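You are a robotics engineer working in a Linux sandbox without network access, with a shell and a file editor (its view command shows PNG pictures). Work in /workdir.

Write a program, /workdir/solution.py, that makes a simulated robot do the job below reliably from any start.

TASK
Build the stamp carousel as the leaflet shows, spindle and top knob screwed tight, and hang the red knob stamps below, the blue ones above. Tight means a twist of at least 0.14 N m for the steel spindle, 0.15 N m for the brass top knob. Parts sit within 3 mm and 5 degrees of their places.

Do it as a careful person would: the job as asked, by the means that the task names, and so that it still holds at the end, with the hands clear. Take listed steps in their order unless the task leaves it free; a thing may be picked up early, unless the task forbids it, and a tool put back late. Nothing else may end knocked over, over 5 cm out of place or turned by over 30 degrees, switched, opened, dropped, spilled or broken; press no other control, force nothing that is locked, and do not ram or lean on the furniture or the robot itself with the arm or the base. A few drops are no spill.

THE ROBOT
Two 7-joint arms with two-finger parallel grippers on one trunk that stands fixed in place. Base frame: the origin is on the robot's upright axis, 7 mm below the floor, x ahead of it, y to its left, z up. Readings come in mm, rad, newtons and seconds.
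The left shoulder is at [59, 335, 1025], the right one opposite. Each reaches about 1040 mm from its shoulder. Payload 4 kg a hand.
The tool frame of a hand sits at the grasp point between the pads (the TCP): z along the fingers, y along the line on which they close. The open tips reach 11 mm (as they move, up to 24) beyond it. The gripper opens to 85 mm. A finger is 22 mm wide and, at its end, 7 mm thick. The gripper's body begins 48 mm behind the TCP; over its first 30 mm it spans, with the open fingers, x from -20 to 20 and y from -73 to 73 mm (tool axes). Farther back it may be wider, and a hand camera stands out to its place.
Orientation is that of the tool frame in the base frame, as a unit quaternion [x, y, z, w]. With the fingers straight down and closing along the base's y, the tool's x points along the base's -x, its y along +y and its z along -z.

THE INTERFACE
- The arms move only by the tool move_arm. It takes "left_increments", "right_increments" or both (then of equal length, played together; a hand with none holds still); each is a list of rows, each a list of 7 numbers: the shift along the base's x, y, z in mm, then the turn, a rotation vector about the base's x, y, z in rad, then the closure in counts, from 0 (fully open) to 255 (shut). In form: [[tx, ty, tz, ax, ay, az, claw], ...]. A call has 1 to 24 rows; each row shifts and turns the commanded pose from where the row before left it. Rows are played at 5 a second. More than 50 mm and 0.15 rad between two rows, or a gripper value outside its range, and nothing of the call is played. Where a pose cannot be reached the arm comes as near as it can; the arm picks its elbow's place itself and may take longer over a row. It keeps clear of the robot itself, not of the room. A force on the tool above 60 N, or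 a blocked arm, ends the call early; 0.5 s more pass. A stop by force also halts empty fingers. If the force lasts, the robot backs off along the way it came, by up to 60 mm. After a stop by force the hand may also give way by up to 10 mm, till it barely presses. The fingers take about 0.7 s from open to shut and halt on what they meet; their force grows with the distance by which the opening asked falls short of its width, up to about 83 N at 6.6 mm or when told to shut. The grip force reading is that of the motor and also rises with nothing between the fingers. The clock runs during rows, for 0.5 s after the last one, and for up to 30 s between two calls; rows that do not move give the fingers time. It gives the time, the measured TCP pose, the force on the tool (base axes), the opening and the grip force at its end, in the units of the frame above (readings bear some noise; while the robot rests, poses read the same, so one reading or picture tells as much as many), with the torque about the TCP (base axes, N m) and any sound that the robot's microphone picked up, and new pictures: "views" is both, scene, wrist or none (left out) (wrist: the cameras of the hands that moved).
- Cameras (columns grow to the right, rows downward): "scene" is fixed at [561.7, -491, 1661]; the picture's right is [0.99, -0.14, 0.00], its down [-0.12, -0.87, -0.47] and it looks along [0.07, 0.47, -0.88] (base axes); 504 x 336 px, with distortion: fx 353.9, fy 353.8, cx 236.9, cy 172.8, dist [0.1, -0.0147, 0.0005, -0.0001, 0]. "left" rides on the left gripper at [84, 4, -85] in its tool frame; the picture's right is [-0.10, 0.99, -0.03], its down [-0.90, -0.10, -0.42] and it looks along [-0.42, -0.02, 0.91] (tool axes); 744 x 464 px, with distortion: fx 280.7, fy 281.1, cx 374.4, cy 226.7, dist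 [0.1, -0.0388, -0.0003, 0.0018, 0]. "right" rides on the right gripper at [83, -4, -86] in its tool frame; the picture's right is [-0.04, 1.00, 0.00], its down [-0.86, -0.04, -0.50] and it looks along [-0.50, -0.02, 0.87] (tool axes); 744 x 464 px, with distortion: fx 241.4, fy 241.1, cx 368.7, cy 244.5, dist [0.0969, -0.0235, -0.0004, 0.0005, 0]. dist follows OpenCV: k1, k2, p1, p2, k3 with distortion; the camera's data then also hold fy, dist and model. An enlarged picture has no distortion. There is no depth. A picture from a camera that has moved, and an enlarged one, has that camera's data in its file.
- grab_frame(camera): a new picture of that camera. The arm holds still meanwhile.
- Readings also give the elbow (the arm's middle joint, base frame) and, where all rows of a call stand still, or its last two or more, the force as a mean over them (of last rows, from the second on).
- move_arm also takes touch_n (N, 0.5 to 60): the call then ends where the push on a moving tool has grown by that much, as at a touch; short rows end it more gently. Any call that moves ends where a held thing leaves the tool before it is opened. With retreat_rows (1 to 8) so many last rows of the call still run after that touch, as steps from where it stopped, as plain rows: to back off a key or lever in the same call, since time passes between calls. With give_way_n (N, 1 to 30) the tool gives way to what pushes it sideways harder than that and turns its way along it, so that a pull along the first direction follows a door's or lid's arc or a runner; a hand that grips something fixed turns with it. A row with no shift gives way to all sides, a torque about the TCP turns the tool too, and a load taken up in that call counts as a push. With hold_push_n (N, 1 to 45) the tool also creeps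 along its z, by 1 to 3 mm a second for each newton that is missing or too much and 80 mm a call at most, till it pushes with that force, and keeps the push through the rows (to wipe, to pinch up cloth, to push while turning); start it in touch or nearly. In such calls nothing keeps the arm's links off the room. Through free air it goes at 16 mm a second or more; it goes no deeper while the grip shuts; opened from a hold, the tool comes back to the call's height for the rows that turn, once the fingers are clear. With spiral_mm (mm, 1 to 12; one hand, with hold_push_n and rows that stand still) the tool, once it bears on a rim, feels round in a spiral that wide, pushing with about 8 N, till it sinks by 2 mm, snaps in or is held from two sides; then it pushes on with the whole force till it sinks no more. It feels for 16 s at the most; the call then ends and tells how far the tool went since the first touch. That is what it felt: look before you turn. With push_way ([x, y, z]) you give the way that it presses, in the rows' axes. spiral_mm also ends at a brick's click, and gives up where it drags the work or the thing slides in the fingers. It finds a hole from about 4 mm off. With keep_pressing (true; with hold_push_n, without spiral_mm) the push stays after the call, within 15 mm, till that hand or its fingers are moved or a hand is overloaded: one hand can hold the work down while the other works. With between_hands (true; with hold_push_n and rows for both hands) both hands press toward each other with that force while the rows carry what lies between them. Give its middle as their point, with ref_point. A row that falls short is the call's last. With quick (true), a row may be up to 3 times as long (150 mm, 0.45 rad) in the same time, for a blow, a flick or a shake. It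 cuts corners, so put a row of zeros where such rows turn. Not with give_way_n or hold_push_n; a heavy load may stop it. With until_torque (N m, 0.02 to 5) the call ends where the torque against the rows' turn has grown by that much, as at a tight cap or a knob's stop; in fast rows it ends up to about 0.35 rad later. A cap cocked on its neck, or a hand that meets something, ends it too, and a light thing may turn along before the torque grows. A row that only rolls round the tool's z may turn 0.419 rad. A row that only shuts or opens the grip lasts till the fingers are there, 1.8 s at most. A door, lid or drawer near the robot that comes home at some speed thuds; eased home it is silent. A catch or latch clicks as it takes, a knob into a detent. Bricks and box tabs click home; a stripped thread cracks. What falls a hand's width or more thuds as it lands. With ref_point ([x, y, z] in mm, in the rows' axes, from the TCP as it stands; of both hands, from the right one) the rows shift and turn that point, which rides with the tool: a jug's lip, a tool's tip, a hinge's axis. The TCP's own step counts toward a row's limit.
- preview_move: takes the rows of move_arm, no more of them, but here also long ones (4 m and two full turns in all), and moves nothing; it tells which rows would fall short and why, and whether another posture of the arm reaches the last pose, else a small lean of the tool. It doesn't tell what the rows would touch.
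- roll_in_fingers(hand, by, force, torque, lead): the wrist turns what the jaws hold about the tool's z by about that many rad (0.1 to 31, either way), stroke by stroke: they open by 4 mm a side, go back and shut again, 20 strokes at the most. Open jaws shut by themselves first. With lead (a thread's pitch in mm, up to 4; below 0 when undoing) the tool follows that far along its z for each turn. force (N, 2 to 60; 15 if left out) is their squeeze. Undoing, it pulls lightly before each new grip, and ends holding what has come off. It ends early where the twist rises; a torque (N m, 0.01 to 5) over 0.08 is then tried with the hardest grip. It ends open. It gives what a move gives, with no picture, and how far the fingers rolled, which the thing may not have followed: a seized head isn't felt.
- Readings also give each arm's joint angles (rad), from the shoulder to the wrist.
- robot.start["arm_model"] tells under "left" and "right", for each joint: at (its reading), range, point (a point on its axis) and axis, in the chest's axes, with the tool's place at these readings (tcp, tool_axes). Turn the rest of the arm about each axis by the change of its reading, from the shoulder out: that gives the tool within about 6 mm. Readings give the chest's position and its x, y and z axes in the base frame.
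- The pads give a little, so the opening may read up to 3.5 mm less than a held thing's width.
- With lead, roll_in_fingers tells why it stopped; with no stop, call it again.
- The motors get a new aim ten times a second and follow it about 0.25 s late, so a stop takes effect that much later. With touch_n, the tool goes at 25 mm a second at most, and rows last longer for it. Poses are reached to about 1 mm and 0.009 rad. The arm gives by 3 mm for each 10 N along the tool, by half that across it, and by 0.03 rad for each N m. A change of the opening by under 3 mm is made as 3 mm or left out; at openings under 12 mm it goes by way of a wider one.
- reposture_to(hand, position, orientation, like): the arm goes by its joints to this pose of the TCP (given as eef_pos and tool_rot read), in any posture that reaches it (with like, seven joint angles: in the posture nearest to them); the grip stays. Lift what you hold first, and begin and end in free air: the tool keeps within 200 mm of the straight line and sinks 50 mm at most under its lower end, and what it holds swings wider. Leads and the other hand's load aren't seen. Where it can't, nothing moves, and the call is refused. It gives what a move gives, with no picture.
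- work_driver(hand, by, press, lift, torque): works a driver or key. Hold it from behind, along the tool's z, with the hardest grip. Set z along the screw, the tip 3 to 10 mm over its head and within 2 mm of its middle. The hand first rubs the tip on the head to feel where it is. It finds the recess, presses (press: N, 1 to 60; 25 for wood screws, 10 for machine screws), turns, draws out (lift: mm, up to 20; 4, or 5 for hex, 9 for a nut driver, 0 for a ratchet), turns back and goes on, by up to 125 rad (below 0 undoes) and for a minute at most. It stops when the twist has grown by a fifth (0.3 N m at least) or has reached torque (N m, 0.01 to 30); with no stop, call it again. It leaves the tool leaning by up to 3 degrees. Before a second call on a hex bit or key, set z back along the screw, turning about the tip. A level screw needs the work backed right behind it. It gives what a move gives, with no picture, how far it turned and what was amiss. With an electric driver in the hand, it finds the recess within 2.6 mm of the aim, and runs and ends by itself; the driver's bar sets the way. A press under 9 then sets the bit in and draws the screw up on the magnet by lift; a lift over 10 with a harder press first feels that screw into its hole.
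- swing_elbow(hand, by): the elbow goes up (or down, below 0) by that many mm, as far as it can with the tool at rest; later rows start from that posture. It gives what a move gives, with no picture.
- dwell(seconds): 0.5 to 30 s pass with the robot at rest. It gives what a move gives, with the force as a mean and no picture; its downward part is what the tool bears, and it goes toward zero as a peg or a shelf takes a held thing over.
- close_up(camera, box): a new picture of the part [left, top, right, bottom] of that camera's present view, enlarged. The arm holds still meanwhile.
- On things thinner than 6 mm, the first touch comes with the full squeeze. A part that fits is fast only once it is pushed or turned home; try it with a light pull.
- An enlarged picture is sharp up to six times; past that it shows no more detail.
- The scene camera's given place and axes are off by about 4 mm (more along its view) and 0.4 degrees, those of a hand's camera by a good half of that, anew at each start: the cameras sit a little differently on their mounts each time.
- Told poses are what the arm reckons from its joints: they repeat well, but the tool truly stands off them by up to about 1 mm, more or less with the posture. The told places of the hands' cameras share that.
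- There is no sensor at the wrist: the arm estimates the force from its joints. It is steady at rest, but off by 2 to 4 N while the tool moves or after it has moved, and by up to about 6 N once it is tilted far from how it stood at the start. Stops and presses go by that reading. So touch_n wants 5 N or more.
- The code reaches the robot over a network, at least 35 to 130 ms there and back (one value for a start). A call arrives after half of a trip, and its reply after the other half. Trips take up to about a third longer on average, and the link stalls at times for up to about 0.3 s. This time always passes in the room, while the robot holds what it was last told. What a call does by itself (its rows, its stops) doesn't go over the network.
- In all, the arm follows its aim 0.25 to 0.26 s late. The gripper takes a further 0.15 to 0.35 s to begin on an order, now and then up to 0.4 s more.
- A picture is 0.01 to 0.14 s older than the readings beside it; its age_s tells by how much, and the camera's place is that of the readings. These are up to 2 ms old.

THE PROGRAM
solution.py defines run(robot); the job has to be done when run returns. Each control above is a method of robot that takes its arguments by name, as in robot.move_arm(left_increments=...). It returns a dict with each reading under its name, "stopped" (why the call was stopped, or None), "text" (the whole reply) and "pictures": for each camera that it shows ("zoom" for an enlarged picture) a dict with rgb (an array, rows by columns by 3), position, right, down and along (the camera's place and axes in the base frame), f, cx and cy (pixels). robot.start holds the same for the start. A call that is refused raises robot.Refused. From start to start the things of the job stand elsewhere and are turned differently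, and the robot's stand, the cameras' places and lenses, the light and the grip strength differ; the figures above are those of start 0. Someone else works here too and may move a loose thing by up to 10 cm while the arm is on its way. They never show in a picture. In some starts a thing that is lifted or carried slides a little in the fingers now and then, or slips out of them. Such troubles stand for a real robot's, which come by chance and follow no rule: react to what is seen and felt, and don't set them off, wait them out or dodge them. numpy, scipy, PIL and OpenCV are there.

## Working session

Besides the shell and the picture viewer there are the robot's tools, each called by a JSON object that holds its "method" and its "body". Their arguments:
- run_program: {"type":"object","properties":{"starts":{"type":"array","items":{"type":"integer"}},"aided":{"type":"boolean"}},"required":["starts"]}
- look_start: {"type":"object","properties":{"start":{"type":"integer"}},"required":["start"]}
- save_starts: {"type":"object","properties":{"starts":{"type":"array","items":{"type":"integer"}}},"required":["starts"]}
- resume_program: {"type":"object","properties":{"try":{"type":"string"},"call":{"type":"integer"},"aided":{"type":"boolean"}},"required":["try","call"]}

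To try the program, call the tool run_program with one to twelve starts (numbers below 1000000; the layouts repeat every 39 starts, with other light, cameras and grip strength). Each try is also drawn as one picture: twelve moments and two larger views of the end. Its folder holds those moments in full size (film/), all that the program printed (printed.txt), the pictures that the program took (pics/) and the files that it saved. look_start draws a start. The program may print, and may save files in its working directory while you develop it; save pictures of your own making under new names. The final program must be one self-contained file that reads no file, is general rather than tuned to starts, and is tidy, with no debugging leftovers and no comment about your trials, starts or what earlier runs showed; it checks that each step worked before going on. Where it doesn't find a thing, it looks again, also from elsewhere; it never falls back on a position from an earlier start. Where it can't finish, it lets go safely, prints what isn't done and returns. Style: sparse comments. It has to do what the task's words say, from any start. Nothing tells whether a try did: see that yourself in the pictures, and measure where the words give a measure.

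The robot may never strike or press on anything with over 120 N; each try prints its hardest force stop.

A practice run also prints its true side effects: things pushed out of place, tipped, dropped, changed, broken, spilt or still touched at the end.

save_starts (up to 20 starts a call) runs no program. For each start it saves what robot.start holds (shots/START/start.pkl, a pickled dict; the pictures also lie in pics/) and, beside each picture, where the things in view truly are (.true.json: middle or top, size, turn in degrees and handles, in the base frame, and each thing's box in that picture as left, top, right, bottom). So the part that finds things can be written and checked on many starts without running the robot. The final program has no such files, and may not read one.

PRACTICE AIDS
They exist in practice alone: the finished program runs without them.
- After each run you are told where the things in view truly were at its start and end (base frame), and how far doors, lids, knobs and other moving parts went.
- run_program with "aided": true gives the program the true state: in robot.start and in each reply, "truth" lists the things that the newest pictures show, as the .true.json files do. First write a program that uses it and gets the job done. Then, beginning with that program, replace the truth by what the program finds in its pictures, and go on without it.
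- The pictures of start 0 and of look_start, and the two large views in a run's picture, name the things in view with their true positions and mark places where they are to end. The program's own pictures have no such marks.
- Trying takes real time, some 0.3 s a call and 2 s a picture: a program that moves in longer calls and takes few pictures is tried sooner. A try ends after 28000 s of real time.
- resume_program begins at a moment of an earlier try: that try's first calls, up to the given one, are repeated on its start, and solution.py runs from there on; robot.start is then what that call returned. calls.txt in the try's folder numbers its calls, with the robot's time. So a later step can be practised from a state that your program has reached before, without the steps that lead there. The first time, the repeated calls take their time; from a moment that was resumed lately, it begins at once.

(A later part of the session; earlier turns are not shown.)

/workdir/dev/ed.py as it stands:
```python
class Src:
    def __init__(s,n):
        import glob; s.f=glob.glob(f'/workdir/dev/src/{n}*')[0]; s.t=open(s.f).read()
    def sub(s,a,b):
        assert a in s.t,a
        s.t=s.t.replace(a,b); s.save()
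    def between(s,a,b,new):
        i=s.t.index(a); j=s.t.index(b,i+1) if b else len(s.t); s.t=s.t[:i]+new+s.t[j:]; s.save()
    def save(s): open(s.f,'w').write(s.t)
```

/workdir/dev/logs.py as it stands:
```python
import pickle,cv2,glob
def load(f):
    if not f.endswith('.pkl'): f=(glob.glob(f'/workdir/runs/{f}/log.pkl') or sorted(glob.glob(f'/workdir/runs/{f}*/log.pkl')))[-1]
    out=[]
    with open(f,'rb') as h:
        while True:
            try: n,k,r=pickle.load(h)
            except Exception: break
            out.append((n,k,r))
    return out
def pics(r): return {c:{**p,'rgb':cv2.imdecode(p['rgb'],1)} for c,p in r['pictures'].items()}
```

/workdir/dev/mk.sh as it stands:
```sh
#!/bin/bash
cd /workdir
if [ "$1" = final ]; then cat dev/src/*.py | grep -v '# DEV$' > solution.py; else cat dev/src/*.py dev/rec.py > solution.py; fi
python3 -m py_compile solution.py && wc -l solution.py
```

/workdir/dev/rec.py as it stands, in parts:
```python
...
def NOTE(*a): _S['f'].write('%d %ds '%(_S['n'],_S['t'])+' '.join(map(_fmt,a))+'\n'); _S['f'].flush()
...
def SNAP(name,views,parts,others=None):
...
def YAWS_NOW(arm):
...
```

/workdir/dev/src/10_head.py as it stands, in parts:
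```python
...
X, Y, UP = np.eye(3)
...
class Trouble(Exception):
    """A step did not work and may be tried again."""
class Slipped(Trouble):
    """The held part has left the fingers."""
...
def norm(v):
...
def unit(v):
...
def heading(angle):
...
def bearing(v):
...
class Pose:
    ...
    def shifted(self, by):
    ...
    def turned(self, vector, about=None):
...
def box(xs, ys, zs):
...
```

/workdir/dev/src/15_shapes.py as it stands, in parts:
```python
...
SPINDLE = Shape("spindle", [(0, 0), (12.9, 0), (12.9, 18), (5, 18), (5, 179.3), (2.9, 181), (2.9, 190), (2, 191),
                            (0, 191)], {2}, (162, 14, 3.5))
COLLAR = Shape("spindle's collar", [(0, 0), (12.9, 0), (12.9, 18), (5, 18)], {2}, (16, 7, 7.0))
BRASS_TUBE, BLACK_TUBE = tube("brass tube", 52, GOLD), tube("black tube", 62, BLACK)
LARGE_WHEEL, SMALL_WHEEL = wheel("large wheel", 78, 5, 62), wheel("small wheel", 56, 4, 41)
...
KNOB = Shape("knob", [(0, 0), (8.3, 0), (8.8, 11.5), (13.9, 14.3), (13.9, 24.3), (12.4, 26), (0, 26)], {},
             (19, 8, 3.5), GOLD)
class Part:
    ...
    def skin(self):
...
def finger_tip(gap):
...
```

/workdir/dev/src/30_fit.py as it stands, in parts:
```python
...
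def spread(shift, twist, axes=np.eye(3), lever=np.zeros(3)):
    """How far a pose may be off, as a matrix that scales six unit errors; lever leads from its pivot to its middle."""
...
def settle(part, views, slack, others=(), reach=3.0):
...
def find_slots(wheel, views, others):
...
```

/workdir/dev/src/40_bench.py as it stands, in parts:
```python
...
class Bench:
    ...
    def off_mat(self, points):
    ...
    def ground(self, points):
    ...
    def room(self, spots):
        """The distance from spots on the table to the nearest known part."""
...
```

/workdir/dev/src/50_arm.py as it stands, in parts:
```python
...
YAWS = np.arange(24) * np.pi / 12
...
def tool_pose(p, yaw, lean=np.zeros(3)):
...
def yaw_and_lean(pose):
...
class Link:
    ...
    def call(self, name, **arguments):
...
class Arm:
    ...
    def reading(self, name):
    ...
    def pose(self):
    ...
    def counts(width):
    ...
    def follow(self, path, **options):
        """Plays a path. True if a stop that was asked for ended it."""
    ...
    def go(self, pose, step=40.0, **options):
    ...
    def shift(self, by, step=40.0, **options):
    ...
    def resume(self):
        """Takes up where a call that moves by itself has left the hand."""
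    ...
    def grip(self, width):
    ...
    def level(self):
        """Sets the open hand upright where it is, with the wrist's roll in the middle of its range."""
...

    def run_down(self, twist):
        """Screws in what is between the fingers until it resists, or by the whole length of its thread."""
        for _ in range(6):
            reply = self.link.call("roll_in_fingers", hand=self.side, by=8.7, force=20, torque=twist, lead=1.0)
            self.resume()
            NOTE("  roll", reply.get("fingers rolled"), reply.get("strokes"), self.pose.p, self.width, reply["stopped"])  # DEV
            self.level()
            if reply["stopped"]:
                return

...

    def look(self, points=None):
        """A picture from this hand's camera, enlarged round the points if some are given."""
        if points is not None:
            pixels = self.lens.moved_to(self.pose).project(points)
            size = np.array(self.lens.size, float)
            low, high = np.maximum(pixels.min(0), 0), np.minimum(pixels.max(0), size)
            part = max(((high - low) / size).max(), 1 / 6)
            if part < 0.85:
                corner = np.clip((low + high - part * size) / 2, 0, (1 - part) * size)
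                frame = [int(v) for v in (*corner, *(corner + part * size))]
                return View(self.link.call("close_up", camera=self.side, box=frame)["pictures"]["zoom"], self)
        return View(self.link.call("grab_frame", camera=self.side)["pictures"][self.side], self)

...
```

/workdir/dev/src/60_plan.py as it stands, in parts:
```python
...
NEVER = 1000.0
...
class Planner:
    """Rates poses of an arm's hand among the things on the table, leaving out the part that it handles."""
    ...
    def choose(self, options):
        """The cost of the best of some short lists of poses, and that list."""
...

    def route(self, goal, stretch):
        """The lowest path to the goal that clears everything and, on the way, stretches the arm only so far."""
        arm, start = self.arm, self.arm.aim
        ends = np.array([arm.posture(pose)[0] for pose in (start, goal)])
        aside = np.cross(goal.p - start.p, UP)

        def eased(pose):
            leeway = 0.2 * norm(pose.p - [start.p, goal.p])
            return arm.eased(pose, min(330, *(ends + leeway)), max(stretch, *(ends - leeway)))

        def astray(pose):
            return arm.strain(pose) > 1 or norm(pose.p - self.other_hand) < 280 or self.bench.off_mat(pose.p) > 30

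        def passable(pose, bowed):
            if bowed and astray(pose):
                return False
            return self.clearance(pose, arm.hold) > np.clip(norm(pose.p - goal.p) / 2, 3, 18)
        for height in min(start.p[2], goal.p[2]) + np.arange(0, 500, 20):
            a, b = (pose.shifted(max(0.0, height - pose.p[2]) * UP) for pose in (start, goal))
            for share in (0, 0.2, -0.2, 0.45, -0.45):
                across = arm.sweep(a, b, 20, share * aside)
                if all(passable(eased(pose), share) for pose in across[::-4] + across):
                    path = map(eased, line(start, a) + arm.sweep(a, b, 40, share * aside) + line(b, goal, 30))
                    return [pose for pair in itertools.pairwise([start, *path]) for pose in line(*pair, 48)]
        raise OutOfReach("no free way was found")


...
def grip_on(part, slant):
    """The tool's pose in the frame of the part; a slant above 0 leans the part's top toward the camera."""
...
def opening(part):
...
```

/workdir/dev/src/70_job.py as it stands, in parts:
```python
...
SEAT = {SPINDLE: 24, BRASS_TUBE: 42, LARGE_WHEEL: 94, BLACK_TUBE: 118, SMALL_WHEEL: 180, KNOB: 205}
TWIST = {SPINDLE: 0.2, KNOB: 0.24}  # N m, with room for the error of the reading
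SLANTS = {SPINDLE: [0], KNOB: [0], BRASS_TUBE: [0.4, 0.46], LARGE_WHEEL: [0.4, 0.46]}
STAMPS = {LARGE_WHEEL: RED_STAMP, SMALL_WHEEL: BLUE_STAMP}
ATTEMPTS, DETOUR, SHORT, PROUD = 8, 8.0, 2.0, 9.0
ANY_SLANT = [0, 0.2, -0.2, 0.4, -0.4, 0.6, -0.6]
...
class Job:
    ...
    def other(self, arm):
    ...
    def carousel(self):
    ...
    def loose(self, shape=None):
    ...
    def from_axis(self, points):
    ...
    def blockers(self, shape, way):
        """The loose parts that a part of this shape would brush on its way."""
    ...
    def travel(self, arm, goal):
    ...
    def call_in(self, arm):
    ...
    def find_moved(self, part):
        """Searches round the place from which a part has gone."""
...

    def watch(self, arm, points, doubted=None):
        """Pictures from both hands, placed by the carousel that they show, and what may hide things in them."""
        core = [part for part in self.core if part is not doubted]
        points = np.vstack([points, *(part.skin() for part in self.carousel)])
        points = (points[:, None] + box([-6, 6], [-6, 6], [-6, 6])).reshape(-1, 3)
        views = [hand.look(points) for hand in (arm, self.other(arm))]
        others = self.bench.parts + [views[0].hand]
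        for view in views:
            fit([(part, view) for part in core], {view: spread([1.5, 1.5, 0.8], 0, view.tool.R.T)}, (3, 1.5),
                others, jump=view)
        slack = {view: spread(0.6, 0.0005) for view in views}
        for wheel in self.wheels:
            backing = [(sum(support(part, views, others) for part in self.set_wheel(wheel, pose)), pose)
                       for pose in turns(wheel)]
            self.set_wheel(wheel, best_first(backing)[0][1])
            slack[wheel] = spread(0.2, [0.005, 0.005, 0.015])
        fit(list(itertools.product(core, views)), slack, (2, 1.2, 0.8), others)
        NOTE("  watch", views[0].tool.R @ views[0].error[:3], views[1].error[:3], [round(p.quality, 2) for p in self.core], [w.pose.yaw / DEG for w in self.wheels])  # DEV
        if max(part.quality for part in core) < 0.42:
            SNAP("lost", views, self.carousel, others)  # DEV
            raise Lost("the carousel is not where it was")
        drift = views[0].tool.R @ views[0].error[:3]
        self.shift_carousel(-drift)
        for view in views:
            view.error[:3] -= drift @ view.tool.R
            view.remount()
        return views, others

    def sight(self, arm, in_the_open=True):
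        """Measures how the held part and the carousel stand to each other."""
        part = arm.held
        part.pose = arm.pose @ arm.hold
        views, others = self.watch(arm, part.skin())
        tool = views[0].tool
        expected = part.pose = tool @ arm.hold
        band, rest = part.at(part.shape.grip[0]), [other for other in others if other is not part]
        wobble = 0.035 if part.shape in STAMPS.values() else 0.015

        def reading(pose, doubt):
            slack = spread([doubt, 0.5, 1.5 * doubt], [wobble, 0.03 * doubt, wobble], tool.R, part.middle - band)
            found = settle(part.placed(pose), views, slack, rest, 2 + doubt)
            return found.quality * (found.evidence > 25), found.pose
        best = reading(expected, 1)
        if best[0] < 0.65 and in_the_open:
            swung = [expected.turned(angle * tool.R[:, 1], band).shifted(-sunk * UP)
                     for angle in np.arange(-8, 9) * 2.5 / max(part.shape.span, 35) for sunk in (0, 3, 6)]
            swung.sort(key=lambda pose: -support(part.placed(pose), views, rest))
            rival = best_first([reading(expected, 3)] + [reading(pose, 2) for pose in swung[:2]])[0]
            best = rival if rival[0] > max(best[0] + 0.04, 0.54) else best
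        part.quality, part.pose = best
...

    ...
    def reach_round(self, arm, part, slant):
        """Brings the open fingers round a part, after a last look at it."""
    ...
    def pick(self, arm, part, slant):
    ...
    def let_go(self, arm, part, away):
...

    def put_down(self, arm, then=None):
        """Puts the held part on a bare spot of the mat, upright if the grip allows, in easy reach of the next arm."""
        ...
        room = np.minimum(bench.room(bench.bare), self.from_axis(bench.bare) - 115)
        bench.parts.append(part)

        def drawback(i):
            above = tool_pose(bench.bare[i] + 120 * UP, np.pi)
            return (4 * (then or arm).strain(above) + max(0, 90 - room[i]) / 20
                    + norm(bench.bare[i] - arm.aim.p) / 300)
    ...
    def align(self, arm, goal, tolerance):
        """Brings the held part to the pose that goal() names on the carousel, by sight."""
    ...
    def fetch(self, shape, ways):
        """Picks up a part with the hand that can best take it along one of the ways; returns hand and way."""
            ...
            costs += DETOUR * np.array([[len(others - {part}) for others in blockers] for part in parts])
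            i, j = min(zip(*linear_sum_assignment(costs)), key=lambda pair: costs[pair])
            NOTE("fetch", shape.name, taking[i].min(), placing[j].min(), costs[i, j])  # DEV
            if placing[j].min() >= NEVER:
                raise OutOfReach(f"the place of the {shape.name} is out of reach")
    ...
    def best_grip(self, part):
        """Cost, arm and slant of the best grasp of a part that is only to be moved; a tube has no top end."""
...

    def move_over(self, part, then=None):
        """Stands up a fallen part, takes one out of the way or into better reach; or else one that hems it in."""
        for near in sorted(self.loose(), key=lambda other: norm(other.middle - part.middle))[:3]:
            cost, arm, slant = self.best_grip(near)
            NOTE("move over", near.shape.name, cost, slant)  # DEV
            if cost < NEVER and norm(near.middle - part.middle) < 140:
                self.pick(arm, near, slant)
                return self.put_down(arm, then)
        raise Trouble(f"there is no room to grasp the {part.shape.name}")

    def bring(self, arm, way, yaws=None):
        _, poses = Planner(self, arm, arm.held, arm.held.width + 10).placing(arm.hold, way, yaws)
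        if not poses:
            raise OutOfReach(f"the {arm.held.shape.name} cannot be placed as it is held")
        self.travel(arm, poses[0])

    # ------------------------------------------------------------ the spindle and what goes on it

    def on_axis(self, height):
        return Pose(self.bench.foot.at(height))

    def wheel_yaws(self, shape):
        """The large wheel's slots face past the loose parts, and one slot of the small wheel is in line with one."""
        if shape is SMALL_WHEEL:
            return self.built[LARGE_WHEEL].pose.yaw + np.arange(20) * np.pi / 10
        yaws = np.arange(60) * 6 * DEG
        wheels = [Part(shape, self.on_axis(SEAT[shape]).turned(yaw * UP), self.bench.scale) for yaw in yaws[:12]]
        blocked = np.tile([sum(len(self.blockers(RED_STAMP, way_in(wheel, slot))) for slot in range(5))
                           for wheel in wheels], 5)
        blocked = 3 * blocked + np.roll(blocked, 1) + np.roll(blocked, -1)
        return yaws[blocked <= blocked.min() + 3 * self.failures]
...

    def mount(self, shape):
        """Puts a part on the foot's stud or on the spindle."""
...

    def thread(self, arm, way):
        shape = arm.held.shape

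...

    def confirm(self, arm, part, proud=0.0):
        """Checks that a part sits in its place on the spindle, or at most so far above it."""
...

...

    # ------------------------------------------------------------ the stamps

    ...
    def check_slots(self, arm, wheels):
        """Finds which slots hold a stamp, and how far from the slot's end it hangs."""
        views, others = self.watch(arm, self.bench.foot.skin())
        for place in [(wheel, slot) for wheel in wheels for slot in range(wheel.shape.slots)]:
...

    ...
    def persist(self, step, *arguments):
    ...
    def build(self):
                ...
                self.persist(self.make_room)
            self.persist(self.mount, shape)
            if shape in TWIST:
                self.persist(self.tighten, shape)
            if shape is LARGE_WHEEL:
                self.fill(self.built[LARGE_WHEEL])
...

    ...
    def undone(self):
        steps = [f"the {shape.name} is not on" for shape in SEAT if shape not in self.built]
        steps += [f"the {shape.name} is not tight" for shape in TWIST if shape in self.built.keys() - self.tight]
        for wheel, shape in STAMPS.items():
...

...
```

{"method": "run_program", "body": {"starts": [120,121,36,22,28,29], "aided": true}}

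```text
start 120: the program ran to its end; ended at 465 s after 131 calls; force stops 0; side effects: none; picture: runs/027_start120/film.png
truly, at the start (base frame, mm): iron carousel foot middle [448.0, 55.0, 760.0], turned -46.0 degrees; brass spacer tube middle [384.0, 195.0, 767.0], turned -110.0 degrees; large slotted wheel middle [569.0, 276.0, 754.0], turned 42.0 degrees; red knob stamp middle [478.0, -273.0, 773.0], turned 166.0 degrees; red knob stamp middle [550.0, -171.0, 773.0], turned 160.0 degrees; red knob stamp middle [339.0, -226.0, 768.0], turned 57.0 degrees; red knob stamp middle [386.0, -113.0, 773.0], turned -129.0 degrees; red knob stamp middle [610.0, -194.0, 773.0], turned 68.0 degrees; black spacer tube middle [573.0, 13.0, 772.0], turned 94.0 degrees; small slotted wheel middle [390.0, 297.0, 754.0], turned -7.0 degrees; blue knob stamp middle [386.0, -336.0, 765.0], turned 125.0 degrees; blue knob stamp middle [588.0, 70.0, 773.0], turned 25.0 degrees; blue knob stamp middle [466.0, -125.0, 773.0], turned 26.0 degrees; blue knob stamp middle [654.0, 1.0, 773.0], turned 74.0 degrees; steel spindle middle [639.0, 139.0, 833.0], turned 25.0 degrees; brass top knob middle [615.0, -90.0, 755.0], turned -131.0 degrees
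truly, at the end (base frame, mm): iron carousel foot middle [442.0, 59.0, 760.0], turned -49.0 degrees; brass spacer tube middle [384.0, 195.0, 767.0], turned -110.0 degrees; large slotted wheel middle [568.0, 277.0, 754.0], turned 42.0 degrees; red knob stamp middle [478.0, -273.0, 773.0], turned 166.0 degrees; red knob stamp middle [549.0, -171.0, 773.0], turned 160.0 degrees; red knob stamp middle [338.0, -226.0, 768.0], turned 58.0 degrees; red knob stamp middle [385.0, -112.0, 773.0], turned -129.0 degrees; red knob stamp middle [609.0, -194.0, 773.0], turned 68.0 degrees; black spacer tube middle [573.0, 14.0, 772.0], turned 94.0 degrees; small slotted wheel middle [390.0, 298.0, 754.0], turned -7.0 degrees; blue knob stamp middle [386.0, -336.0, 765.0], turned 125.0 degrees; blue knob stamp middle [588.0, 71.0, 773.0], turned 25.0 degrees; blue knob stamp middle [466.0, -125.0, 773.0], turned 26.0 degrees; blue knob stamp middle [653.0, 2.0, 773.0], turned 74.0 degrees; steel spindle middle [442.0, 59.0, 856.0], turned 60.0 degrees; brass top knob middle [615.0, -90.0, 755.0], turned -131.0 degrees
464s The carousel is built and all stamps hang on it.

start 121: the program ran to its end; ended at 1276 s after 379 calls; force stops 0; side effects: none; picture: runs/027_start121/film.png
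truly, at the start (base frame, mm): iron carousel foot middle [354.0, -82.0, 758.0], turned 7.0 degrees; brass spacer tube middle [458.0, 52.0, 765.0], turned -95.0 degrees; large slotted wheel middle [550.0, 212.0, 752.0], turned -5.0 degrees; red knob stamp middle [387.0, 92.0, 771.0], turned -144.0 degrees; red knob stamp middle [304.0, -377.0, 771.0], turned 98.0 degrees; red knob stamp middle [481.0, -416.0, 763.0], turned 120.0 degrees; red knob stamp middle [552.0, -73.0, 771.0], turned 88.0 degrees; red knob stamp middle [438.0, -243.0, 771.0], turned 76.0 degrees; black spacer tube middle [366.0, -204.0, 770.0], turned 17.0 degrees; small slotted wheel middle [380.0, 218.0, 752.0], turned -7.0 degrees; blue knob stamp middle [605.0, -68.0, 771.0], turned -16.0 degrees; blue knob stamp middle [556.0, -329.0, 771.0], turned 72.0 degrees; blue knob stamp middle [394.0, -362.0, 771.0], turned -63.0 degrees; blue knob stamp middle [475.0, -111.0, 771.0], turned 43.0 degrees; steel spindle middle [578.0, 39.0, 833.0], turned -93.0 degrees; brass top knob middle [311.0, 296.0, 745.0], turned -57.0 degrees
truly, at the end (base frame, mm): iron carousel foot middle [346.0, -87.0, 758.0], turned -6.0 degrees; brass spacer tube middle [451.0, 50.0, 765.0], turned -95.0 degrees; large slotted wheel middle [544.0, 209.0, 752.0], turned -5.0 degrees; red knob stamp middle [379.0, 90.0, 771.0], turned -145.0 degrees; red knob stamp middle [294.0, -378.0, 771.0], turned 98.0 degrees; red knob stamp middle [481.0, -418.0, 763.0], turned 120.0 degrees; red knob stamp middle [544.0, -76.0, 771.0], turned 88.0 degrees; red knob stamp middle [429.0, -246.0, 771.0], turned 75.0 degrees; black spacer tube middle [357.0, -205.0, 770.0], turned 16.0 degrees; small slotted wheel middle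 [374.0, 216.0, 752.0], turned -8.0 degrees; blue knob stamp middle [597.0, -71.0, 771.0], turned -17.0 degrees; blue knob stamp middle [546.0, -332.0, 771.0], turned 72.0 degrees; blue knob stamp middle [384.0, -364.0, 771.0], turned -64.0 degrees; blue knob stamp middle [466.0, -114.0, 771.0], turned 42.0 degrees; steel spindle middle [346.0, -87.0, 856.0], turned -129.0 degrees; brass top knob middle [307.0, 296.0, 745.0], turned -57.0 degrees
429s Setback: the spindle is not screwed down tight.
549s Setback: the spindle is not screwed down tight.
733s Setback: the spindle is not screwed down tight.
903s Setback: the spindle is not screwed down tight.
1139s Setback: the spindle is not screwed down tight.
1276s The carousel is built and all stamps hang on it.

start 36: the program ran to its end; ended at 532 s after 138 calls; force stops 0; side effects: none; picture: runs/027_start36/film.png
truly, at the start (base frame, mm): iron carousel foot middle [447.0, 11.0, 774.0], turned 176.0 degrees; brass spacer tube middle [314.0, 207.0, 781.0], turned 1.0 degrees; large slotted wheel middle [476.0, 314.0, 768.0], turned -85.0 degrees; red knob stamp middle [347.0, -85.0, 787.0], turned 104.0 degrees; red knob stamp middle [348.0, -170.0, 787.0], turned -44.0 degrees; red knob stamp middle [409.0, -323.0, 787.0], turned 157.0 degrees; red knob stamp middle [274.0, 18.0, 782.0], turned 92.0 degrees; red knob stamp middle [485.0, -83.0, 787.0], turned 69.0 degrees; black spacer tube middle [316.0, 136.0, 786.0], turned 87.0 degrees; small slotted wheel middle [337.0, 310.0, 768.0], turned -42.0 degrees; blue knob stamp middle [513.0, -318.0, 787.0], turned 171.0 degrees; blue knob stamp middle [537.0, -120.0, 787.0], turned -92.0 degrees; blue knob stamp middle [303.0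, -99.0, 787.0], turned -48.0 degrees; blue knob stamp middle [659.0, -173.0, 762.0], turned 69.0 degrees; steel spindle middle [530.0, 109.0, 847.0], turned -122.0 degrees; brass top knob middle [304.0, 95.0, 769.0], turned -54.0 degrees
truly, at the end (base frame, mm): iron carousel foot middle [449.0, 9.0, 774.0], turned 172.0 degrees; brass spacer tube middle [314.0, 207.0, 781.0], turned 1.0 degrees; large slotted wheel middle [476.0, 314.0, 768.0], turned -85.0 degrees; red knob stamp middle [347.0, -84.0, 787.0], turned 104.0 degrees; red knob stamp middle [348.0, -170.0, 787.0], turned -44.0 degrees; red knob stamp middle [409.0, -323.0, 787.0], turned 157.0 degrees; red knob stamp middle [274.0, 18.0, 782.0], turned 93.0 degrees; red knob stamp middle [485.0, -83.0, 787.0], turned 69.0 degrees; black spacer tube middle [316.0, 136.0, 786.0], turned 87.0 degrees; small slotted wheel middle [337.0, 310.0, 768.0], turned -42.0 degrees; blue knob stamp middle [512.0, -318.0, 787.0], turned 171.0 degrees; blue knob stamp middle [537.0, -120.0, 787.0], turned -92.0 degrees; blue knob stamp middle [303.0, -99.0, 787.0], turned -48.0 degrees; blue knob stamp middle [659.0, -173.0, 762.0], turned 69.0 degrees; steel spindle middle [449.0, 9.0, 870.0], turned 129.0 degrees; brass top knob middle [304.0, 95.0, 769.0], turned -54.0 degrees
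443s Setback: the spindle is not screwed down tight.
532s The carousel is built and all stamps hang on it.

start 22: the program ran to its end; ended at 322 s after 96 calls; force stops 0; side effects: none; picture: runs/027_start22/film.png
truly, at the start (base frame, mm): iron carousel foot middle [384.0, 42.0, 760.0], turned -160.0 degrees; brass spacer tube middle [425.0, 203.0, 768.0], turned 54.0 degrees; large slotted wheel middle [448.0, 409.0, 754.0], turned -87.0 degrees; red knob stamp middle [490.0, 211.0, 774.0], turned -3.0 degrees; red knob stamp middle [299.0, -58.0, 769.0], turned -97.0 degrees; red knob stamp middle [456.0, -153.0, 774.0], turned -138.0 degrees; red knob stamp middle [588.0, 46.0, 774.0], turned -31.0 degrees; red knob stamp middle [600.0, -175.0, 774.0], turned -142.0 degrees; black spacer tube middle [511.0, 255.0, 773.0], turned -56.0 degrees; small slotted wheel middle [608.0, 368.0, 754.0], turned -25.0 degrees; blue knob stamp middle [555.0, -249.0, 774.0], turned -91.0 degrees; blue knob stamp middle [528.0, -200.0, 774.0], turned -135.0 degrees; blue knob stamp middle [307.0, -253.0, 774.0], turned -172.0 degrees; blue knob stamp middle [411.0, -263.0, 774.0], turned -100.0 degrees; steel spindle middle [595.0, 169.0, 836.0], turned 149.0 degrees; brass top knob middle [377.0, 214.0, 755.0], turned 175.0 degrees
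truly, at the end (base frame, mm): iron carousel foot middle [384.0, 43.0, 760.0], turned -160.0 degrees; brass spacer tube middle [425.0, 204.0, 768.0], turned 54.0 degrees; large slotted wheel middle [448.0, 409.0, 754.0], turned -87.0 degrees; red knob stamp middle [490.0, 211.0, 774.0], turned -3.0 degrees; red knob stamp middle [299.0, -58.0, 769.0], turned -96.0 degrees; red knob stamp middle [455.0, -152.0, 774.0], turned -138.0 degrees; red knob stamp middle [588.0, 46.0, 774.0], turned -31.0 degrees; red knob stamp middle [600.0, -175.0, 774.0], turned -142.0 degrees; black spacer tube middle [511.0, 255.0, 773.0], turned -56.0 degrees; small slotted wheel middle [608.0, 368.0, 754.0], turned -25.0 degrees; blue knob stamp middle [555.0, -249.0, 774.0], turned -91.0 degrees; blue knob stamp middle [528.0, -200.0, 774.0], turned -135.0 degrees; blue knob stamp middle [307.0, -253.0, 774.0], turned -172.0 degrees; blue knob stamp middle [411.0, -263.0, 774.0], turned -100.0 degrees; steel spindle middle [384.0, 43.0, 859.0], turned -60.0 degrees; brass top knob middle [377.0, 214.0, 755.0], turned 175.0 degrees
322s The carousel is built and all stamps hang on it.

start 28: the program ran to its end; ended at 353 s after 101 calls; force stops 0; side effects: none; picture: runs/027_start28/film.png
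truly, at the start (base frame, mm): iron carousel foot middle [492.0, 71.0, 769.0], turned -41.0 degrees; brass spacer tube middle [542.0, -11.0, 776.0], turned -133.0 degrees; large slotted wheel middle [585.0, 403.0, 764.0], turned 136.0 degrees; red knob stamp middle [352.0, 134.0, 774.0], turned 109.0 degrees; red knob stamp middle [377.0, -243.0, 778.0], turned 136.0 degrees; red knob stamp middle [523.0, -78.0, 782.0], turned -46.0 degrees; red knob stamp middle [659.0, -5.0, 782.0], turned 67.0 degrees; red knob stamp middle [422.0, -48.0, 782.0], turned 169.0 degrees; black spacer tube middle [372.0, 443.0, 774.0], turned -40.0 degrees; small slotted wheel middle [382.0, 333.0, 764.0], turned 80.0 degrees; blue knob stamp middle [553.0, -187.0, 782.0], turned 134.0 degrees; blue knob stamp middle [611.0, -102.0, 782.0], turned 149.0 degrees; blue knob stamp middle [473.0, -194.0, 782.0], turned -65.0 degrees; blue knob stamp middle [666.0, -176.0, 782.0], turned 60.0 degrees; steel spindle middle [631.0, 198.0, 841.0], turned 123.0 degrees; brass top knob middle [601.0, 72.0, 764.0], turned -90.0 degrees
truly, at the end (base frame, mm): iron carousel foot middle [492.0, 72.0, 769.0], turned -42.0 degrees; brass spacer tube middle [542.0, -11.0, 776.0], turned -133.0 degrees; large slotted wheel middle [585.0, 403.0, 764.0], turned 136.0 degrees; red knob stamp middle [352.0, 134.0, 774.0], turned 109.0 degrees; red knob stamp middle [377.0, -243.0, 778.0], turned 136.0 degrees; red knob stamp middle [523.0, -78.0, 782.0], turned -46.0 degrees; red knob stamp middle [659.0, -5.0, 782.0], turned 67.0 degrees; red knob stamp middle [422.0, -48.0, 782.0], turned 169.0 degrees; black spacer tube middle [372.0, 443.0, 774.0], turned -40.0 degrees; small slotted wheel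 middle [382.0, 333.0, 763.0], turned 80.0 degrees; blue knob stamp middle [553.0, -187.0, 782.0], turned 134.0 degrees; blue knob stamp middle [611.0, -102.0, 782.0], turned 149.0 degrees; blue knob stamp middle [473.0, -194.0, 782.0], turned -65.0 degrees; blue knob stamp middle [666.0, -176.0, 782.0], turned 60.0 degrees; steel spindle middle [492.0, 72.0, 863.0], turned -98.0 degrees; brass top knob middle [601.0, 72.0, 764.0], turned -90.0 degrees
352s The carousel is built and all stamps hang on it.

start 29: the program ran to its end; ended at 323 s after 87 calls; force stops 0; side effects: none; picture: runs/027_start29/film.png
truly, at the start (base frame, mm): iron carousel foot middle [633.0, 3.0, 771.0], turned 92.0 degrees; brass spacer tube middle [406.0, 74.0, 779.0], turned 49.0 degrees; large slotted wheel middle [566.0, 312.0, 765.0], turned 36.0 degrees; red knob stamp middle [399.0, 19.0, 785.0], turned -1.0 degrees; red knob stamp middle [365.0, -153.0, 785.0], turned 53.0 degrees; red knob stamp middle [354.0, -56.0, 781.0], turned -105.0 degrees; red knob stamp middle [373.0, -253.0, 785.0], turned 23.0 degrees; red knob stamp middle [582.0, -307.0, 785.0], turned -32.0 degrees; black spacer tube middle [413.0, -113.0, 784.0], turned 147.0 degrees; small slotted wheel middle [405.0, 322.0, 765.0], turned 9.0 degrees; blue knob stamp middle [464.0, 100.0, 785.0], turned -1.0 degrees; blue knob stamp middle [606.0, -225.0, 785.0], turned 149.0 degrees; blue knob stamp middle [433.0, -158.0, 785.0], turned 70.0 degrees; blue knob stamp middle [449.0, -279.0, 785.0], turned -55.0 degrees; steel spindle middle [659.0, 128.0, 849.0], turned -105.0 degrees; brass top knob middle [467.0, 180.0, 766.0], turned -23.0 degrees
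truly, at the end (base frame, mm): iron carousel foot middle [633.0, 3.0, 771.0], turned 92.0 degrees; brass spacer tube middle [406.0, 74.0, 779.0], turned 49.0 degrees; large slotted wheel middle [566.0, 312.0, 765.0], turned 36.0 degrees; red knob stamp middle [399.0, 19.0, 785.0], turned -1.0 degrees; red knob stamp middle [365.0, -153.0, 785.0], turned 53.0 degrees; red knob stamp middle [353.0, -56.0, 781.0], turned -104.0 degrees; red knob stamp middle [373.0, -253.0, 785.0], turned 23.0 degrees; red knob stamp middle [582.0, -307.0, 785.0], turned -32.0 degrees; black spacer tube middle [413.0, -113.0, 784.0], turned 147.0 degrees; small slotted wheel middle [405.0, 322.0, 765.0], turned 9.0 degrees; blue knob stamp middle [464.0, 100.0, 785.0], turned -1.0 degrees; blue knob stamp middle [606.0, -225.0, 785.0], turned 149.0 degrees; blue knob stamp middle [433.0, -158.0, 785.0], turned 70.0 degrees; blue knob stamp middle [449.0, -279.0, 785.0], turned -55.0 degrees; steel spindle middle [633.0, 3.0, 873.0], turned -77.0 degrees; brass top knob middle [467.0, 180.0, 766.0], turned -23.0 degrees
323s The carousel is built and all stamps hang on it.
```

```bash
cd /workdir && for d in runs/027_*; do echo == $d; grep -E "wring|collar|EXTRA|>>>" $d/notes.txt | cut -c1-110; done; python3 dev/t_roll.py runs/027_* 2>/dev/null
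```

```text
== runs/027_start120
74 372s   wring 0.271 -5e-05 [-0.2 -0.1 0.2] 9.6 (foot -46 sp 116 knob 275 ((447.0 55.0)))
79 377s   wring 0.0177 -0.0101 [-0.1 -0.3 -0.1] 9.2 (foot -46 sp 116 knob 275 ((447.0 55.0)))
84 385s   wring 0.13 -0.0501 [0.1 -0.6 0.1] 9.6 (foot -46 sp 116 knob 275 ((447.0 55.0)))
89 397s   wring 0.255 0.09 [0.0 0.0 0.1] 9.6 (foot -46 sp 116 knob 275 ((447.0 55.0)))
94 408s   wring 0.233 0.0202 [0.6 0.1 0.0] 9.6 (foot -47 sp 117 knob 276 ((447.0 55.0)))
99 412s collar right (0.423 0.348)
111 437s   wring 0.284 0.53 [-3.4 -9.0 5.8] 24.4 (foot -51 sp 109 knob 280 ((443.0 54.0)))
116 443s   wring 0.0144 -0.225 [0.7 0.7 0.7] 24.4 (foot -49 sp 109 knob 278 ((443.0 57.0)))
121 449s   wring 0.0449 0.103 [-0.3 1.4 2.2] 24.4 (foot -50 sp 109 knob 279 ((441.0 58.0)))
126 454s   wring 0.012 -0.0209 [-0.7 0.9 1.8] 24.4 (foot -49 sp 109 knob 278 ((442.0 59.0)))
131 464s >>> The carousel is built and all stamps hang on it.
== runs/027_start121
71 373s   wring 0.277 0.0195 [-3.9 -0.1 -0.9] 9.6 (foot 6 sp 239 knob 297 ((354.0 -82.0)))
76 383s   wring 0.277 0.259 [-3.2 1.2 0.9] 9.6 (foot 6 sp 239 knob 297 ((354.0 -82.0)))
81 393s   wring 0.281 0.0111 [-1.5 -1.1 1.1] 9.6 (foot 6 sp 239 knob 297 ((354.0 -82.0)))
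86 404s   wring 0.277 0.0803 [-0.7 -0.3 0.7] 9.6 (foot 6 sp 239 knob 297 ((354.0 -82.0)))
91 416s   wring 0.282 0.0401 [-0.4 -0.2 0.2] 9.6 (foot 6 sp 239 knob 297 ((354.0 -82.0)))
96 420s collar left (0.609 0.793)
102 429s >>> Setback: the spindle is not screwed down tight.
116 492s   wring 0.276 0.111 [1.4 -2.0 0.2] 9.6 (foot 6 sp 237 knob 297 ((354.0 -82.0)))
121 502s   wring 0.278 0.13 [0.3 0.5 0.8] 9.6 (foot 6 sp 237 knob 297 ((354.0 -82.0)))
126 511s   wring 0.155 0.07 [0.2 -0.4 0.1] 9.6 (foot 6 sp 237 knob 297 ((354.0 -82.0)))
131 521s   wring 0.169 -0.06 [0.2 -0.4 -0.2] 9.6 (foot 6 sp 237 knob 297 ((354.0 -82.0)))
136 533s   wring 0.274 0.0996 [1.8 -2.1 0.3] 9.6 (foot 6 sp 237 knob 297 ((354.0 -82.0)))
141 537s collar right (2.3 2.1)
148 549s >>> Setback: the spindle is not screwed down tight.
164 678s   wring 0.271 0.14 [-0.2 -0.5 0.1] 9.6 (foot 5 sp 237 knob 299 ((351.0 -79.0)))
169 685s   wring 0.073 -0.06 [-0.1 0.1 0.2] 9.6 (foot 5 sp 237 knob 299 ((351.0 -79.0)))
174 695s   wring 0.274 0.15 [0.4 0.2 -0.1] 9.6 (foot 5 sp 237 knob 299 ((351.0 -79.0)))
179 708s   wring 0.271 0.18 [-0.1 0.0 0.0] 9.6 (foot 5 sp 237 knob 299 ((351.0 -79.0)))
184 718s   wring 0.274 0.02 [-0.1 -0.4 -0.1] 9.6 (foot 5 sp 237 knob 299 ((351.0 -79.0)))
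189 722s collar left (2.4 2.8)
195 733s >>> Setback: the spindle is not screwed down tight.
232 845s   wring 0.15 -0.0701 [0.1 0.0 0.1] 9.6 (foot -1 sp 237 knob 305 ((353.0 -80.0)))
237 855s   wring 0.273 0.07 [0.1 -0.1 0.1] 9.6 (foot -2 sp 238 knob 306 ((353.0 -80.0)))
242 866s   wring 0.271 0.0502 [-0.1 -0.4 -0.4] 9.6 (foot -2 sp 237 knob 306 ((353.0 -80.0)))
247 876s   wring 0.189 -0.05 [0.1 -0.1 0.1] 9.6 (foot -2 sp 237 knob 306 ((353.0 -80.0)))
252 887s   wring 0.275 0.08 [0.0 0.0 0.1] 9.6 (foot -2 sp 237 knob 306 ((353.0 -80.0)))
257 891s collar right (4.9 3.0)
264 903s >>> Setback: the spindle is not screwed down tight.
283 1084s   wring 0.0959 0.0101 [0.1 0.0 0.2] 9.6 (foot -3 sp 237 knob 307 ((352.0 -80.0)))
288 1094s   wring 0.281 0.05 [0.0 0.1 0.3] 9.6 (foot -3 sp 237 knob 307 ((352.0 -80.0)))
293 1100s   wring 0.0703 -0.0599 [0.1 -0.3 0.2] 9.6 (foot -3 sp 237 knob 307 ((352.0 -80.0)))
298 1112s   wring 0.276 0.06 [-0.2 0.0 0.1] 9.6 (foot -3 sp 237 knob 307 ((353.0 -80.0)))
303 1124s   wring 0.275 0.0199 [-0.1 0.6 -0.1] 9.6 (foot -3 sp 237 knob 307 ((353.0 -80.0)))
308 1128s collar left (1.8 4.7)
314 1139s >>> Setback: the spindle is not screwed down tight.
325 1187s   wring 0.0955 0.0601 [-0.4 -0.7 0.1] 9.6 (foot -3 sp 237 knob 307 ((352.0 -80.0)))
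330 1197s   wring 0.273 0.01 [-0.3 -1.1 0.3] 9.6 (foot -3 sp 237 knob 307 ((353.0 -80.0)))
335 1205s   wring 0.12 -0.0201 [0.0 0.0 -0.1] 9.6 (foot -3 sp 237 knob 307 ((353.0 -80.0)))
340 1214s   wring 0.141 -2e-05 [0.3 0.1 0.0] 9.6 (foot -3 sp 237 knob 307 ((353.0 -80.0)))
345 1223s   wring 0.158 -0.05 [0.1 0.1 0.2] 9.6 (foot -3 sp 237 knob 307 ((353.0 -80.0)))
350 1227s collar left (5.3 6.3)
359 1246s   wring 0.287 0.164 [6.0 1.1 4.0] 24.0 (foot -5 sp 237 knob 308 ((347.0 -86.0)))
364 1252s   wring 0.0237 0.0141 [0.9 0.2 -0.3] 24.8 (foot -5 sp 237 knob nan ((347.0 -86.0)))
369 1259s   wring 0.0321 0.00467 [1.3 0.5 0.0] 24.8 (foot -6 sp 238 knob nan ((347.0 -87.0)))
374 1267s   wring 0.0659 0.012 [0.9 -0.2 -0.4] 24.8 (foot -6 sp 237 knob nan ((346.0 -87.0)))
379 1276s >>> The carousel is built and all stamps hang on it.
== runs/027_start22
74 288s   wring 0.023 0.04 [-0.2 -0.3 0.0] 9.7 (foot -160 sp 101 knob 335 ((384.0 42.0)))
79 293s   wring 0.0113 -0.06 [0.0 -0.1 0.2] 9.7 (foot -160 sp 100 knob 335 ((384.0 42.0)))
84 297s EXTRA
84 297s collar right (0.607 0.372)
96 322s >>> The carousel is built and all stamps hang on it.
== runs/027_start28
72 311s   wring 0.00973 -0.12 [0.3 0.3 0.2] 9.1 (foot -41 sp 310 knob 311 ((492.0 72.0)))
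77 320s   wring 0.127 -0.07 [0.2 0.1 0.0] 9.1 (foot -41 sp 303 knob 311 ((492.0 72.0)))
82 326s   wring 0.00617 0.00998 [0.0 -0.1 0.0] 9.1 (foot -42 sp 304 knob 312 ((492.0 72.0)))
87 331s   wring 0.000791 -0.1 [0.1 0.1 -0.2] 9.1 (foot -42 sp 304 knob 312 ((492.0 72.0)))
92 335s EXTRA
92 335s collar left (0.333 0.424)
101 352s >>> The carousel is built and all stamps hang on it.
== runs/027_start29
69 299s   wring 0.0559 -0.01 [0.1 0.0 0.0] 9.9 (foot 92 sp 191 knob 245 ((633.0 3.0)))
74 304s   wring 0.00148 0.03 [0.0 -0.2 -0.1] 9.9 (foot 92 sp 191 knob 245 ((633.0 3.0)))
79 308s EXTRA
79 308s collar left (0.138 0.157)
87 323s >>> The carousel is built and all stamps hang on it.
== runs/027_start36
71 377s   wring 0.278 0.11 [-0.4 0.0 -0.1] 9.4 (foot 175 sp 317 knob 131 ((447.0 12.0)))
76 388s   wring 0.278 0.14 [-0.5 -0.2 0.3] 9.4 (foot 175 sp 317 knob 131 ((447.0 12.0)))
81 397s   wring 0.284 0.101 [-0.6 -0.4 0.0] 9.4 (foot 175 sp 317 knob 131 ((447.0 12.0)))
86 409s   wring 0.281 0.0701 [-0.2 -0.2 0.0] 9.4 (foot 175 sp 317 knob 131 ((447.0 12.0)))
91 421s   wring 0.285 0.07 [-0.3 0.2 0.2] 9.4 (foot 175 sp 317 knob 131 ((447.0 12.0)))
96 425s collar right (0.351 0.292)
105 443s >>> Setback: the spindle is not screwed down tight.
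116 496s   wring 0.232 -0.03 [-0.2 0.2 0.0] 9.4 (foot 172 sp 317 knob 134 ((449.0 9.0)))
121 508s   wring 0.25 -0.00994 [0.0 0.2 -0.2] 9.4 (foot 172 sp 317 knob 134 ((449.0 9.0)))
126 516s   wring 0.115 -0.0799 [0.1 0.1 0.0] 9.4 (foot 172 sp 317 knob 134 ((449.0 9.0)))
131 523s   wring 0.09 -0.0399 [0.1 -0.1 0.1] 9.4 (foot 172 sp 317 knob 134 ((449.0 9.0)))
138 532s >>> The carousel is built and all stamps hang on it.
art120 | l 0.1 (9/4 t0.5 d0.8) (9/4 t0.2 d1.0) (9/4 t0.0 d0.4) (9/4 t0.3 d0.1) (9/4 t0.1 d0.8) (7/5 t0.1 d1.1  0.15 N m)
art121 | l 0.5 (9/4 t0.6 d0.6) (9/4 t0.3 d0.4) (9/4 t0.3 d0.3) (9/4 t0.3 d0.2) (9/4 t0.3 d0.3) (9/5 t0.3 d1.6) | r 0.3 (4/4 t0.2 d1.6  0.15 N m) | l 0.3 (9/4 t0.3 d0.7) (6/7 t0.2 d0.4  0.13 N m) | r 0.9 (6/4 t1.5 d5.4  0.14 N m) | l 0.3 (9/5 t0.3 d1.9) (9/4 t0.5 d3.5) (7/5 t0.2 d3.1  0.13 N m) | l 0.0 (3/4 t0.2 d3.1  0.15 N m)
tart22 | l 0.3 (9/4 t0.2 d3.1) (9/4 t0.5 d1.0) (9/4 t0.7 d1.2) (8/5 t1.1 d0.8 OK)
tart28 | l 0.1 (9/4 t0.2 d1.8) (9/4 t0.0 d0.5) (9/4 t0.3 d0.7) (9/4 t0.1 d1.6) (6/4 t0.2 d0.5 OK)
tart29 | l 0.5 (9/4 t0.2 d1.0) (9/4 t0.4 d1.0) (9/4 tnan d1.1) (9/4 t0.2 d0.5) (1/2 t0.3 d0.2 OK)
tart36 | l 0.2 (9/4 t0.2 d0.6) (9/4 t0.6 d1.1) (9/4 t0.4 d1.1) (9/4 t0.6 d0.1) (9/5 t0.4 d1.9) (9/4 t0.4 d0.6) | r 0.9 (4/4 t0.1 d3.9 OK)
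```

```bash
cd /workdir && cat > /tmp/e4.py <<'EOF'
import sys; sys.path.insert(0,'/workdir/dev')
from ed import Src
s=Src('15')
s.between('COLLAR = ','BRASS_TUBE, BLACK_TUBE =','')
s=Src('50')
s.between('    def run_down(self','    def look(self','''    def run_down(self, squeeze):
        """Screws in what is between the fingers until it resists, or by the whole length of its thread."""
        for _ in range(6):
            reply = self.link.call("roll_in_fingers", hand=self.side, by=8.7, force=squeeze, torque=0.12, lead=1.0)
            self.resume()
            NOTE("  roll", reply.get("fingers rolled"), reply.get("strokes"), self.pose.p, self.width, reply["stopped"], YAWS_NOW(self))  # DEV
            self.level()
            if reply["stopped"]:
                return

    def wring(self):
        """One slow clockwise stroke with the hardest grip. Returns the twist that ceases as the fingers open."""
        start, claw = self.aim, self.claw
        self.grip(0)
        self.follow([start.turned(-angle * UP) for angle in np.linspace(0.02, 0.2, 10)])
        twist, self.claw = self.reading("torque")[2], claw
        self.follow([self.aim] * 2)
        twist -= self.reading("torque")[2]
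        NOTE("  wring", twist, YAWS_NOW(self))  # DEV
        self.go(start)
        return twist

''')
s=Src('70')
s.sub('TWIST = {SPINDLE: 0.2, KNOB: 0.24}  # N m, with room for the error of the reading','''SCREWED = {SPINDLE: 35, KNOB: 15}  # the squeeze with which they are run down
TIGHT = 0.2  # N m: more than is asked for, as the reading is rough''')
s.between('    def mount(self, shape):','    def thread(self','''    def assemble(self, shape):
        if shape not in self.built:
            self.mount(shape)
        arm = min(self.arms, key=lambda arm: self.from_axis(arm.aim.p))
        self.confirm(arm, shape, 7 * (shape in SCREWED))
        if shape in SCREWED:
            self.tighten(arm, shape)

    def mount(self, shape):
        """Puts a part on the foot's stud or on the spindle."""
        tip = 36 if shape is SPINDLE else 215
        way = [self.on_axis(tip + 16), self.on_axis(SEAT[shape])]
        arm, _ = self.fetch(shape, [way])
        part = arm.held
        with contextlib.suppress(Slipped):  # it may have fallen into place
            self.bring(arm, way, self.wheel_yaws(shape) if shape.slots else None)
            self.align(arm, lambda: self.on_axis(tip + 5), 0.7)
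            self.thread(arm, way)
        self.let_go(arm, part, 35 * (UP if arm.aim.tilt > 2.9 else -arm.aim.axis) * (shape not in SCREWED))
        self.built[shape] = part

''')
s.between('    def confirm(self','    # ------------------------------------------------------------ the stamps','''    def confirm(self, arm, shape, proud=0.0):
        """Checks that a part is on the carousel. True if it sits in its place, or at most so far above it."""
        part = self.built[shape]

        def seat():
            return self.on_axis(SEAT[shape]).turned(part.pose.yaw * UP)
        part.pose = seat().shifted(0.8 * proud * UP)
        views, others = self.watch(arm, part)
        if shape.slots:
            find_slots(part, views, others)
        settle(part, views, spread([0.4, 0.4, 2.5], [0.005, 0.005, 0.03]), others)
        NOTE("  confirm", shape.name, part.pose.p - seat().p, part.quality); SNAP("confirm", views, self.carousel + [part], others)  # DEV
        if part.quality < 0.38:
            self.bench.parts.remove(self.built.pop(shape))
            raise Slipped(f"the {shape.name} is not on the carousel")
        gap, part.pose = part.pose.p[2] - seat().p[2], seat()
        return gap < proud + 2.7

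    def tighten(self, arm, shape):
        part = self.built[shape]
        grasp = part.pose @ grip_on(part, 0)
        if norm(arm.aim.p - grasp.p) > 15:
            arm = min(self.arms, key=lambda arm: Planner(self, arm, part, opening(part)).grasp(0)[0])
            self.reach_round(arm, part, 0)
        arm.go(tool_pose([*arm.aim.p[:2], grasp.p[2] + 1], yaw_and_lean(arm.aim)[0]), 5)
        arm.run_down(SCREWED[shape])
        twists = (arm.wring() for _ in range(6))
        tight = any(min(pair) > TIGHT for pair in itertools.pairwise(twists))
        arm.grip(part.width + 12)
        arm.shift((shape.height - shape.grip[0] + 30) * UP, 15)
        # The pads may slip on the thin spindle below TIGHT. The knob's twist passes through it and proves both.
        if not (self.confirm(arm, shape) and (tight or shape is SPINDLE)):
            raise Trouble(f"the {shape.name} is not screwed down tight")
        if tight:
            self.tight |= {shape, SPINDLE}

''')
s.between('    def watch(self','        views = [hand.look','''    def watch(self, arm, doubted=None):
        """Pictures from both hands of the carousel and of a part in doubt, and what may hide things in them."""
        core = [part for part in self.core if part is not doubted]
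        points = np.vstack([part.skin() for part in [*self.carousel, doubted] if part])
        points = (points[:, None] + box([-6, 6], [-6, 6], [-6, 6])).reshape(-1, 3)
''')
s.sub('''        for wheel in self.wheels:
            backing''','''        for wheel in [part for part in core if part.shape.slots]:
            backing''')
s.sub('self.watch(arm, part.skin())','self.watch(arm, part)')
s.sub('self.watch(arm, self.bench.foot.skin())','self.watch(arm)')
s.sub('''            self.persist(self.mount, shape)
            if shape in TWIST:
                self.persist(self.tighten, shape)
''','''            self.persist(self.assemble, shape)
''')
s.sub('for shape in TWIST if','for shape in SCREWED if')
s.sub('''            i, j = min(zip(*linear_sum_assignment(costs)), key=lambda pair: costs[pair])
''','''            i, j = min(zip(*linear_sum_assignment(costs)),
                       key=lambda pair: (parts[pair[0]].pose.tilt < 0.6, costs[pair]))
''')
s.between('    def move_over(self','    def bring(self','''    def move_over(self, part, then=None):
        """Stands up a fallen part, takes one out of the way or into better reach; or else frees it."""
        for near in sorted(self.loose(), key=lambda other: norm(other.middle - part.middle))[:3]:
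            cost, arm, slant = self.best_grip(near)
            NOTE("move over", near.shape.name, cost, slant)  # DEV
            if cost < NEVER and norm(near.middle - part.middle) < HEMMING:
                self.pick(arm, near, slant)
                return self.put_down(arm, then, None if near is part else part)
            if near is part and self.from_axis(part.middle) < HEMMING and self.shove(part):
                return self.find_moved(part)
        raise Trouble(f"there is no room to grasp the {part.shape.name}")

    def shove(self, part):
        """Pushes a part away from the carousel with shut fingers. False if there is no room for that."""
        outward = unit((part.middle - self.bench.foot.pose.p) * [1, 1, 0])
        ways = 60 * heading(bearing(outward) + np.linspace(-1.5, 1.5, 9))
        ways = [way for way in ways if self.bench.off_mat(part.middle + way) < -20
                and set(self.blockers(part.shape, [part.pose, part.pose.shifted(1.4 * way)])) <= {part}]
        plans = [(*Planner(self, arm, part, 1.0).shove(ways, outward), arm) for arm in self.arms]
        _, poses, arm = min(plans, key=lambda plan: plan[0])
        NOTE("shove", len(ways), [plan[0] for plan in plans], poses and [p.p for p in poses])  # DEV
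        if poses:
            self.call_in(arm).claw = arm.counts(1.0)
            self.travel(arm, poses[0])
            if not arm.go(poses[1], 5, touch_n=8):
                arm.go(poses[-1], 3, touch_n=8)
            arm.shift(poses[0].p - poses[1].p, 15)
        return bool(poses)

''')
s.sub('ATTEMPTS, DETOUR, SHORT, PROUD = 8, 8.0, 2.0, 9.0','''ATTEMPTS = 8
DETOUR = 8.0  # the cost of moving a part twice
SHORT = 2.0  # how far from its slot's end a stamp may hang
PROUD = 9.0  # how far above its seat a part may rest before it is screwed down
HEMMING = 130.0  # within this distance a thing may be in the way of a grasp''')
s.sub('''    def put_down(self, arm, then=None):''','''    def put_down(self, arm, then=None, clear_of=None):''')
s.sub('''        bench.parts.append(part)

        def drawback''','''        bench.parts.append(part)
        if clear_of:
            room[norm(bench.bare - clear_of.middle) < HEMMING + 10] = 0

        def drawback''')
s=Src('60')
s.sub('''    def route(self, goal''','''    def shove(self, ways, outward):
        """The best poses for the finger tips to come down behind the part and push it along one of the ways."""
        options, middle = [], self.part.middle
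        for way, lean, yaw, height in itertools.product(ways, (0.35, 0.7, 1.0), YAWS[::2], (9, 20)):
            behind = ((middle - self.part.skin()) @ unit(way)).max() + 18
            hand = tool_pose([*middle[:2], self.bench.ground(middle) + height], yaw, lean * np.cross(UP, outward))
            if hand.p[2] < middle[2] + 5:
                hand = hand.shifted(-finger_tip(0) * hand.axis - behind * unit(way))
                options.append([hand.shifted(-60 * hand.axis)] + [hand.shifted(t * way) for t in (0, 0.65, 1.3)])
        return self.choose(options)

    def route(self, goal''')
EOF
python3 /tmp/e4.py && grep -n "TWIST" dev/src/*; dev/mk.sh
```

```text
1919 solution.py
```

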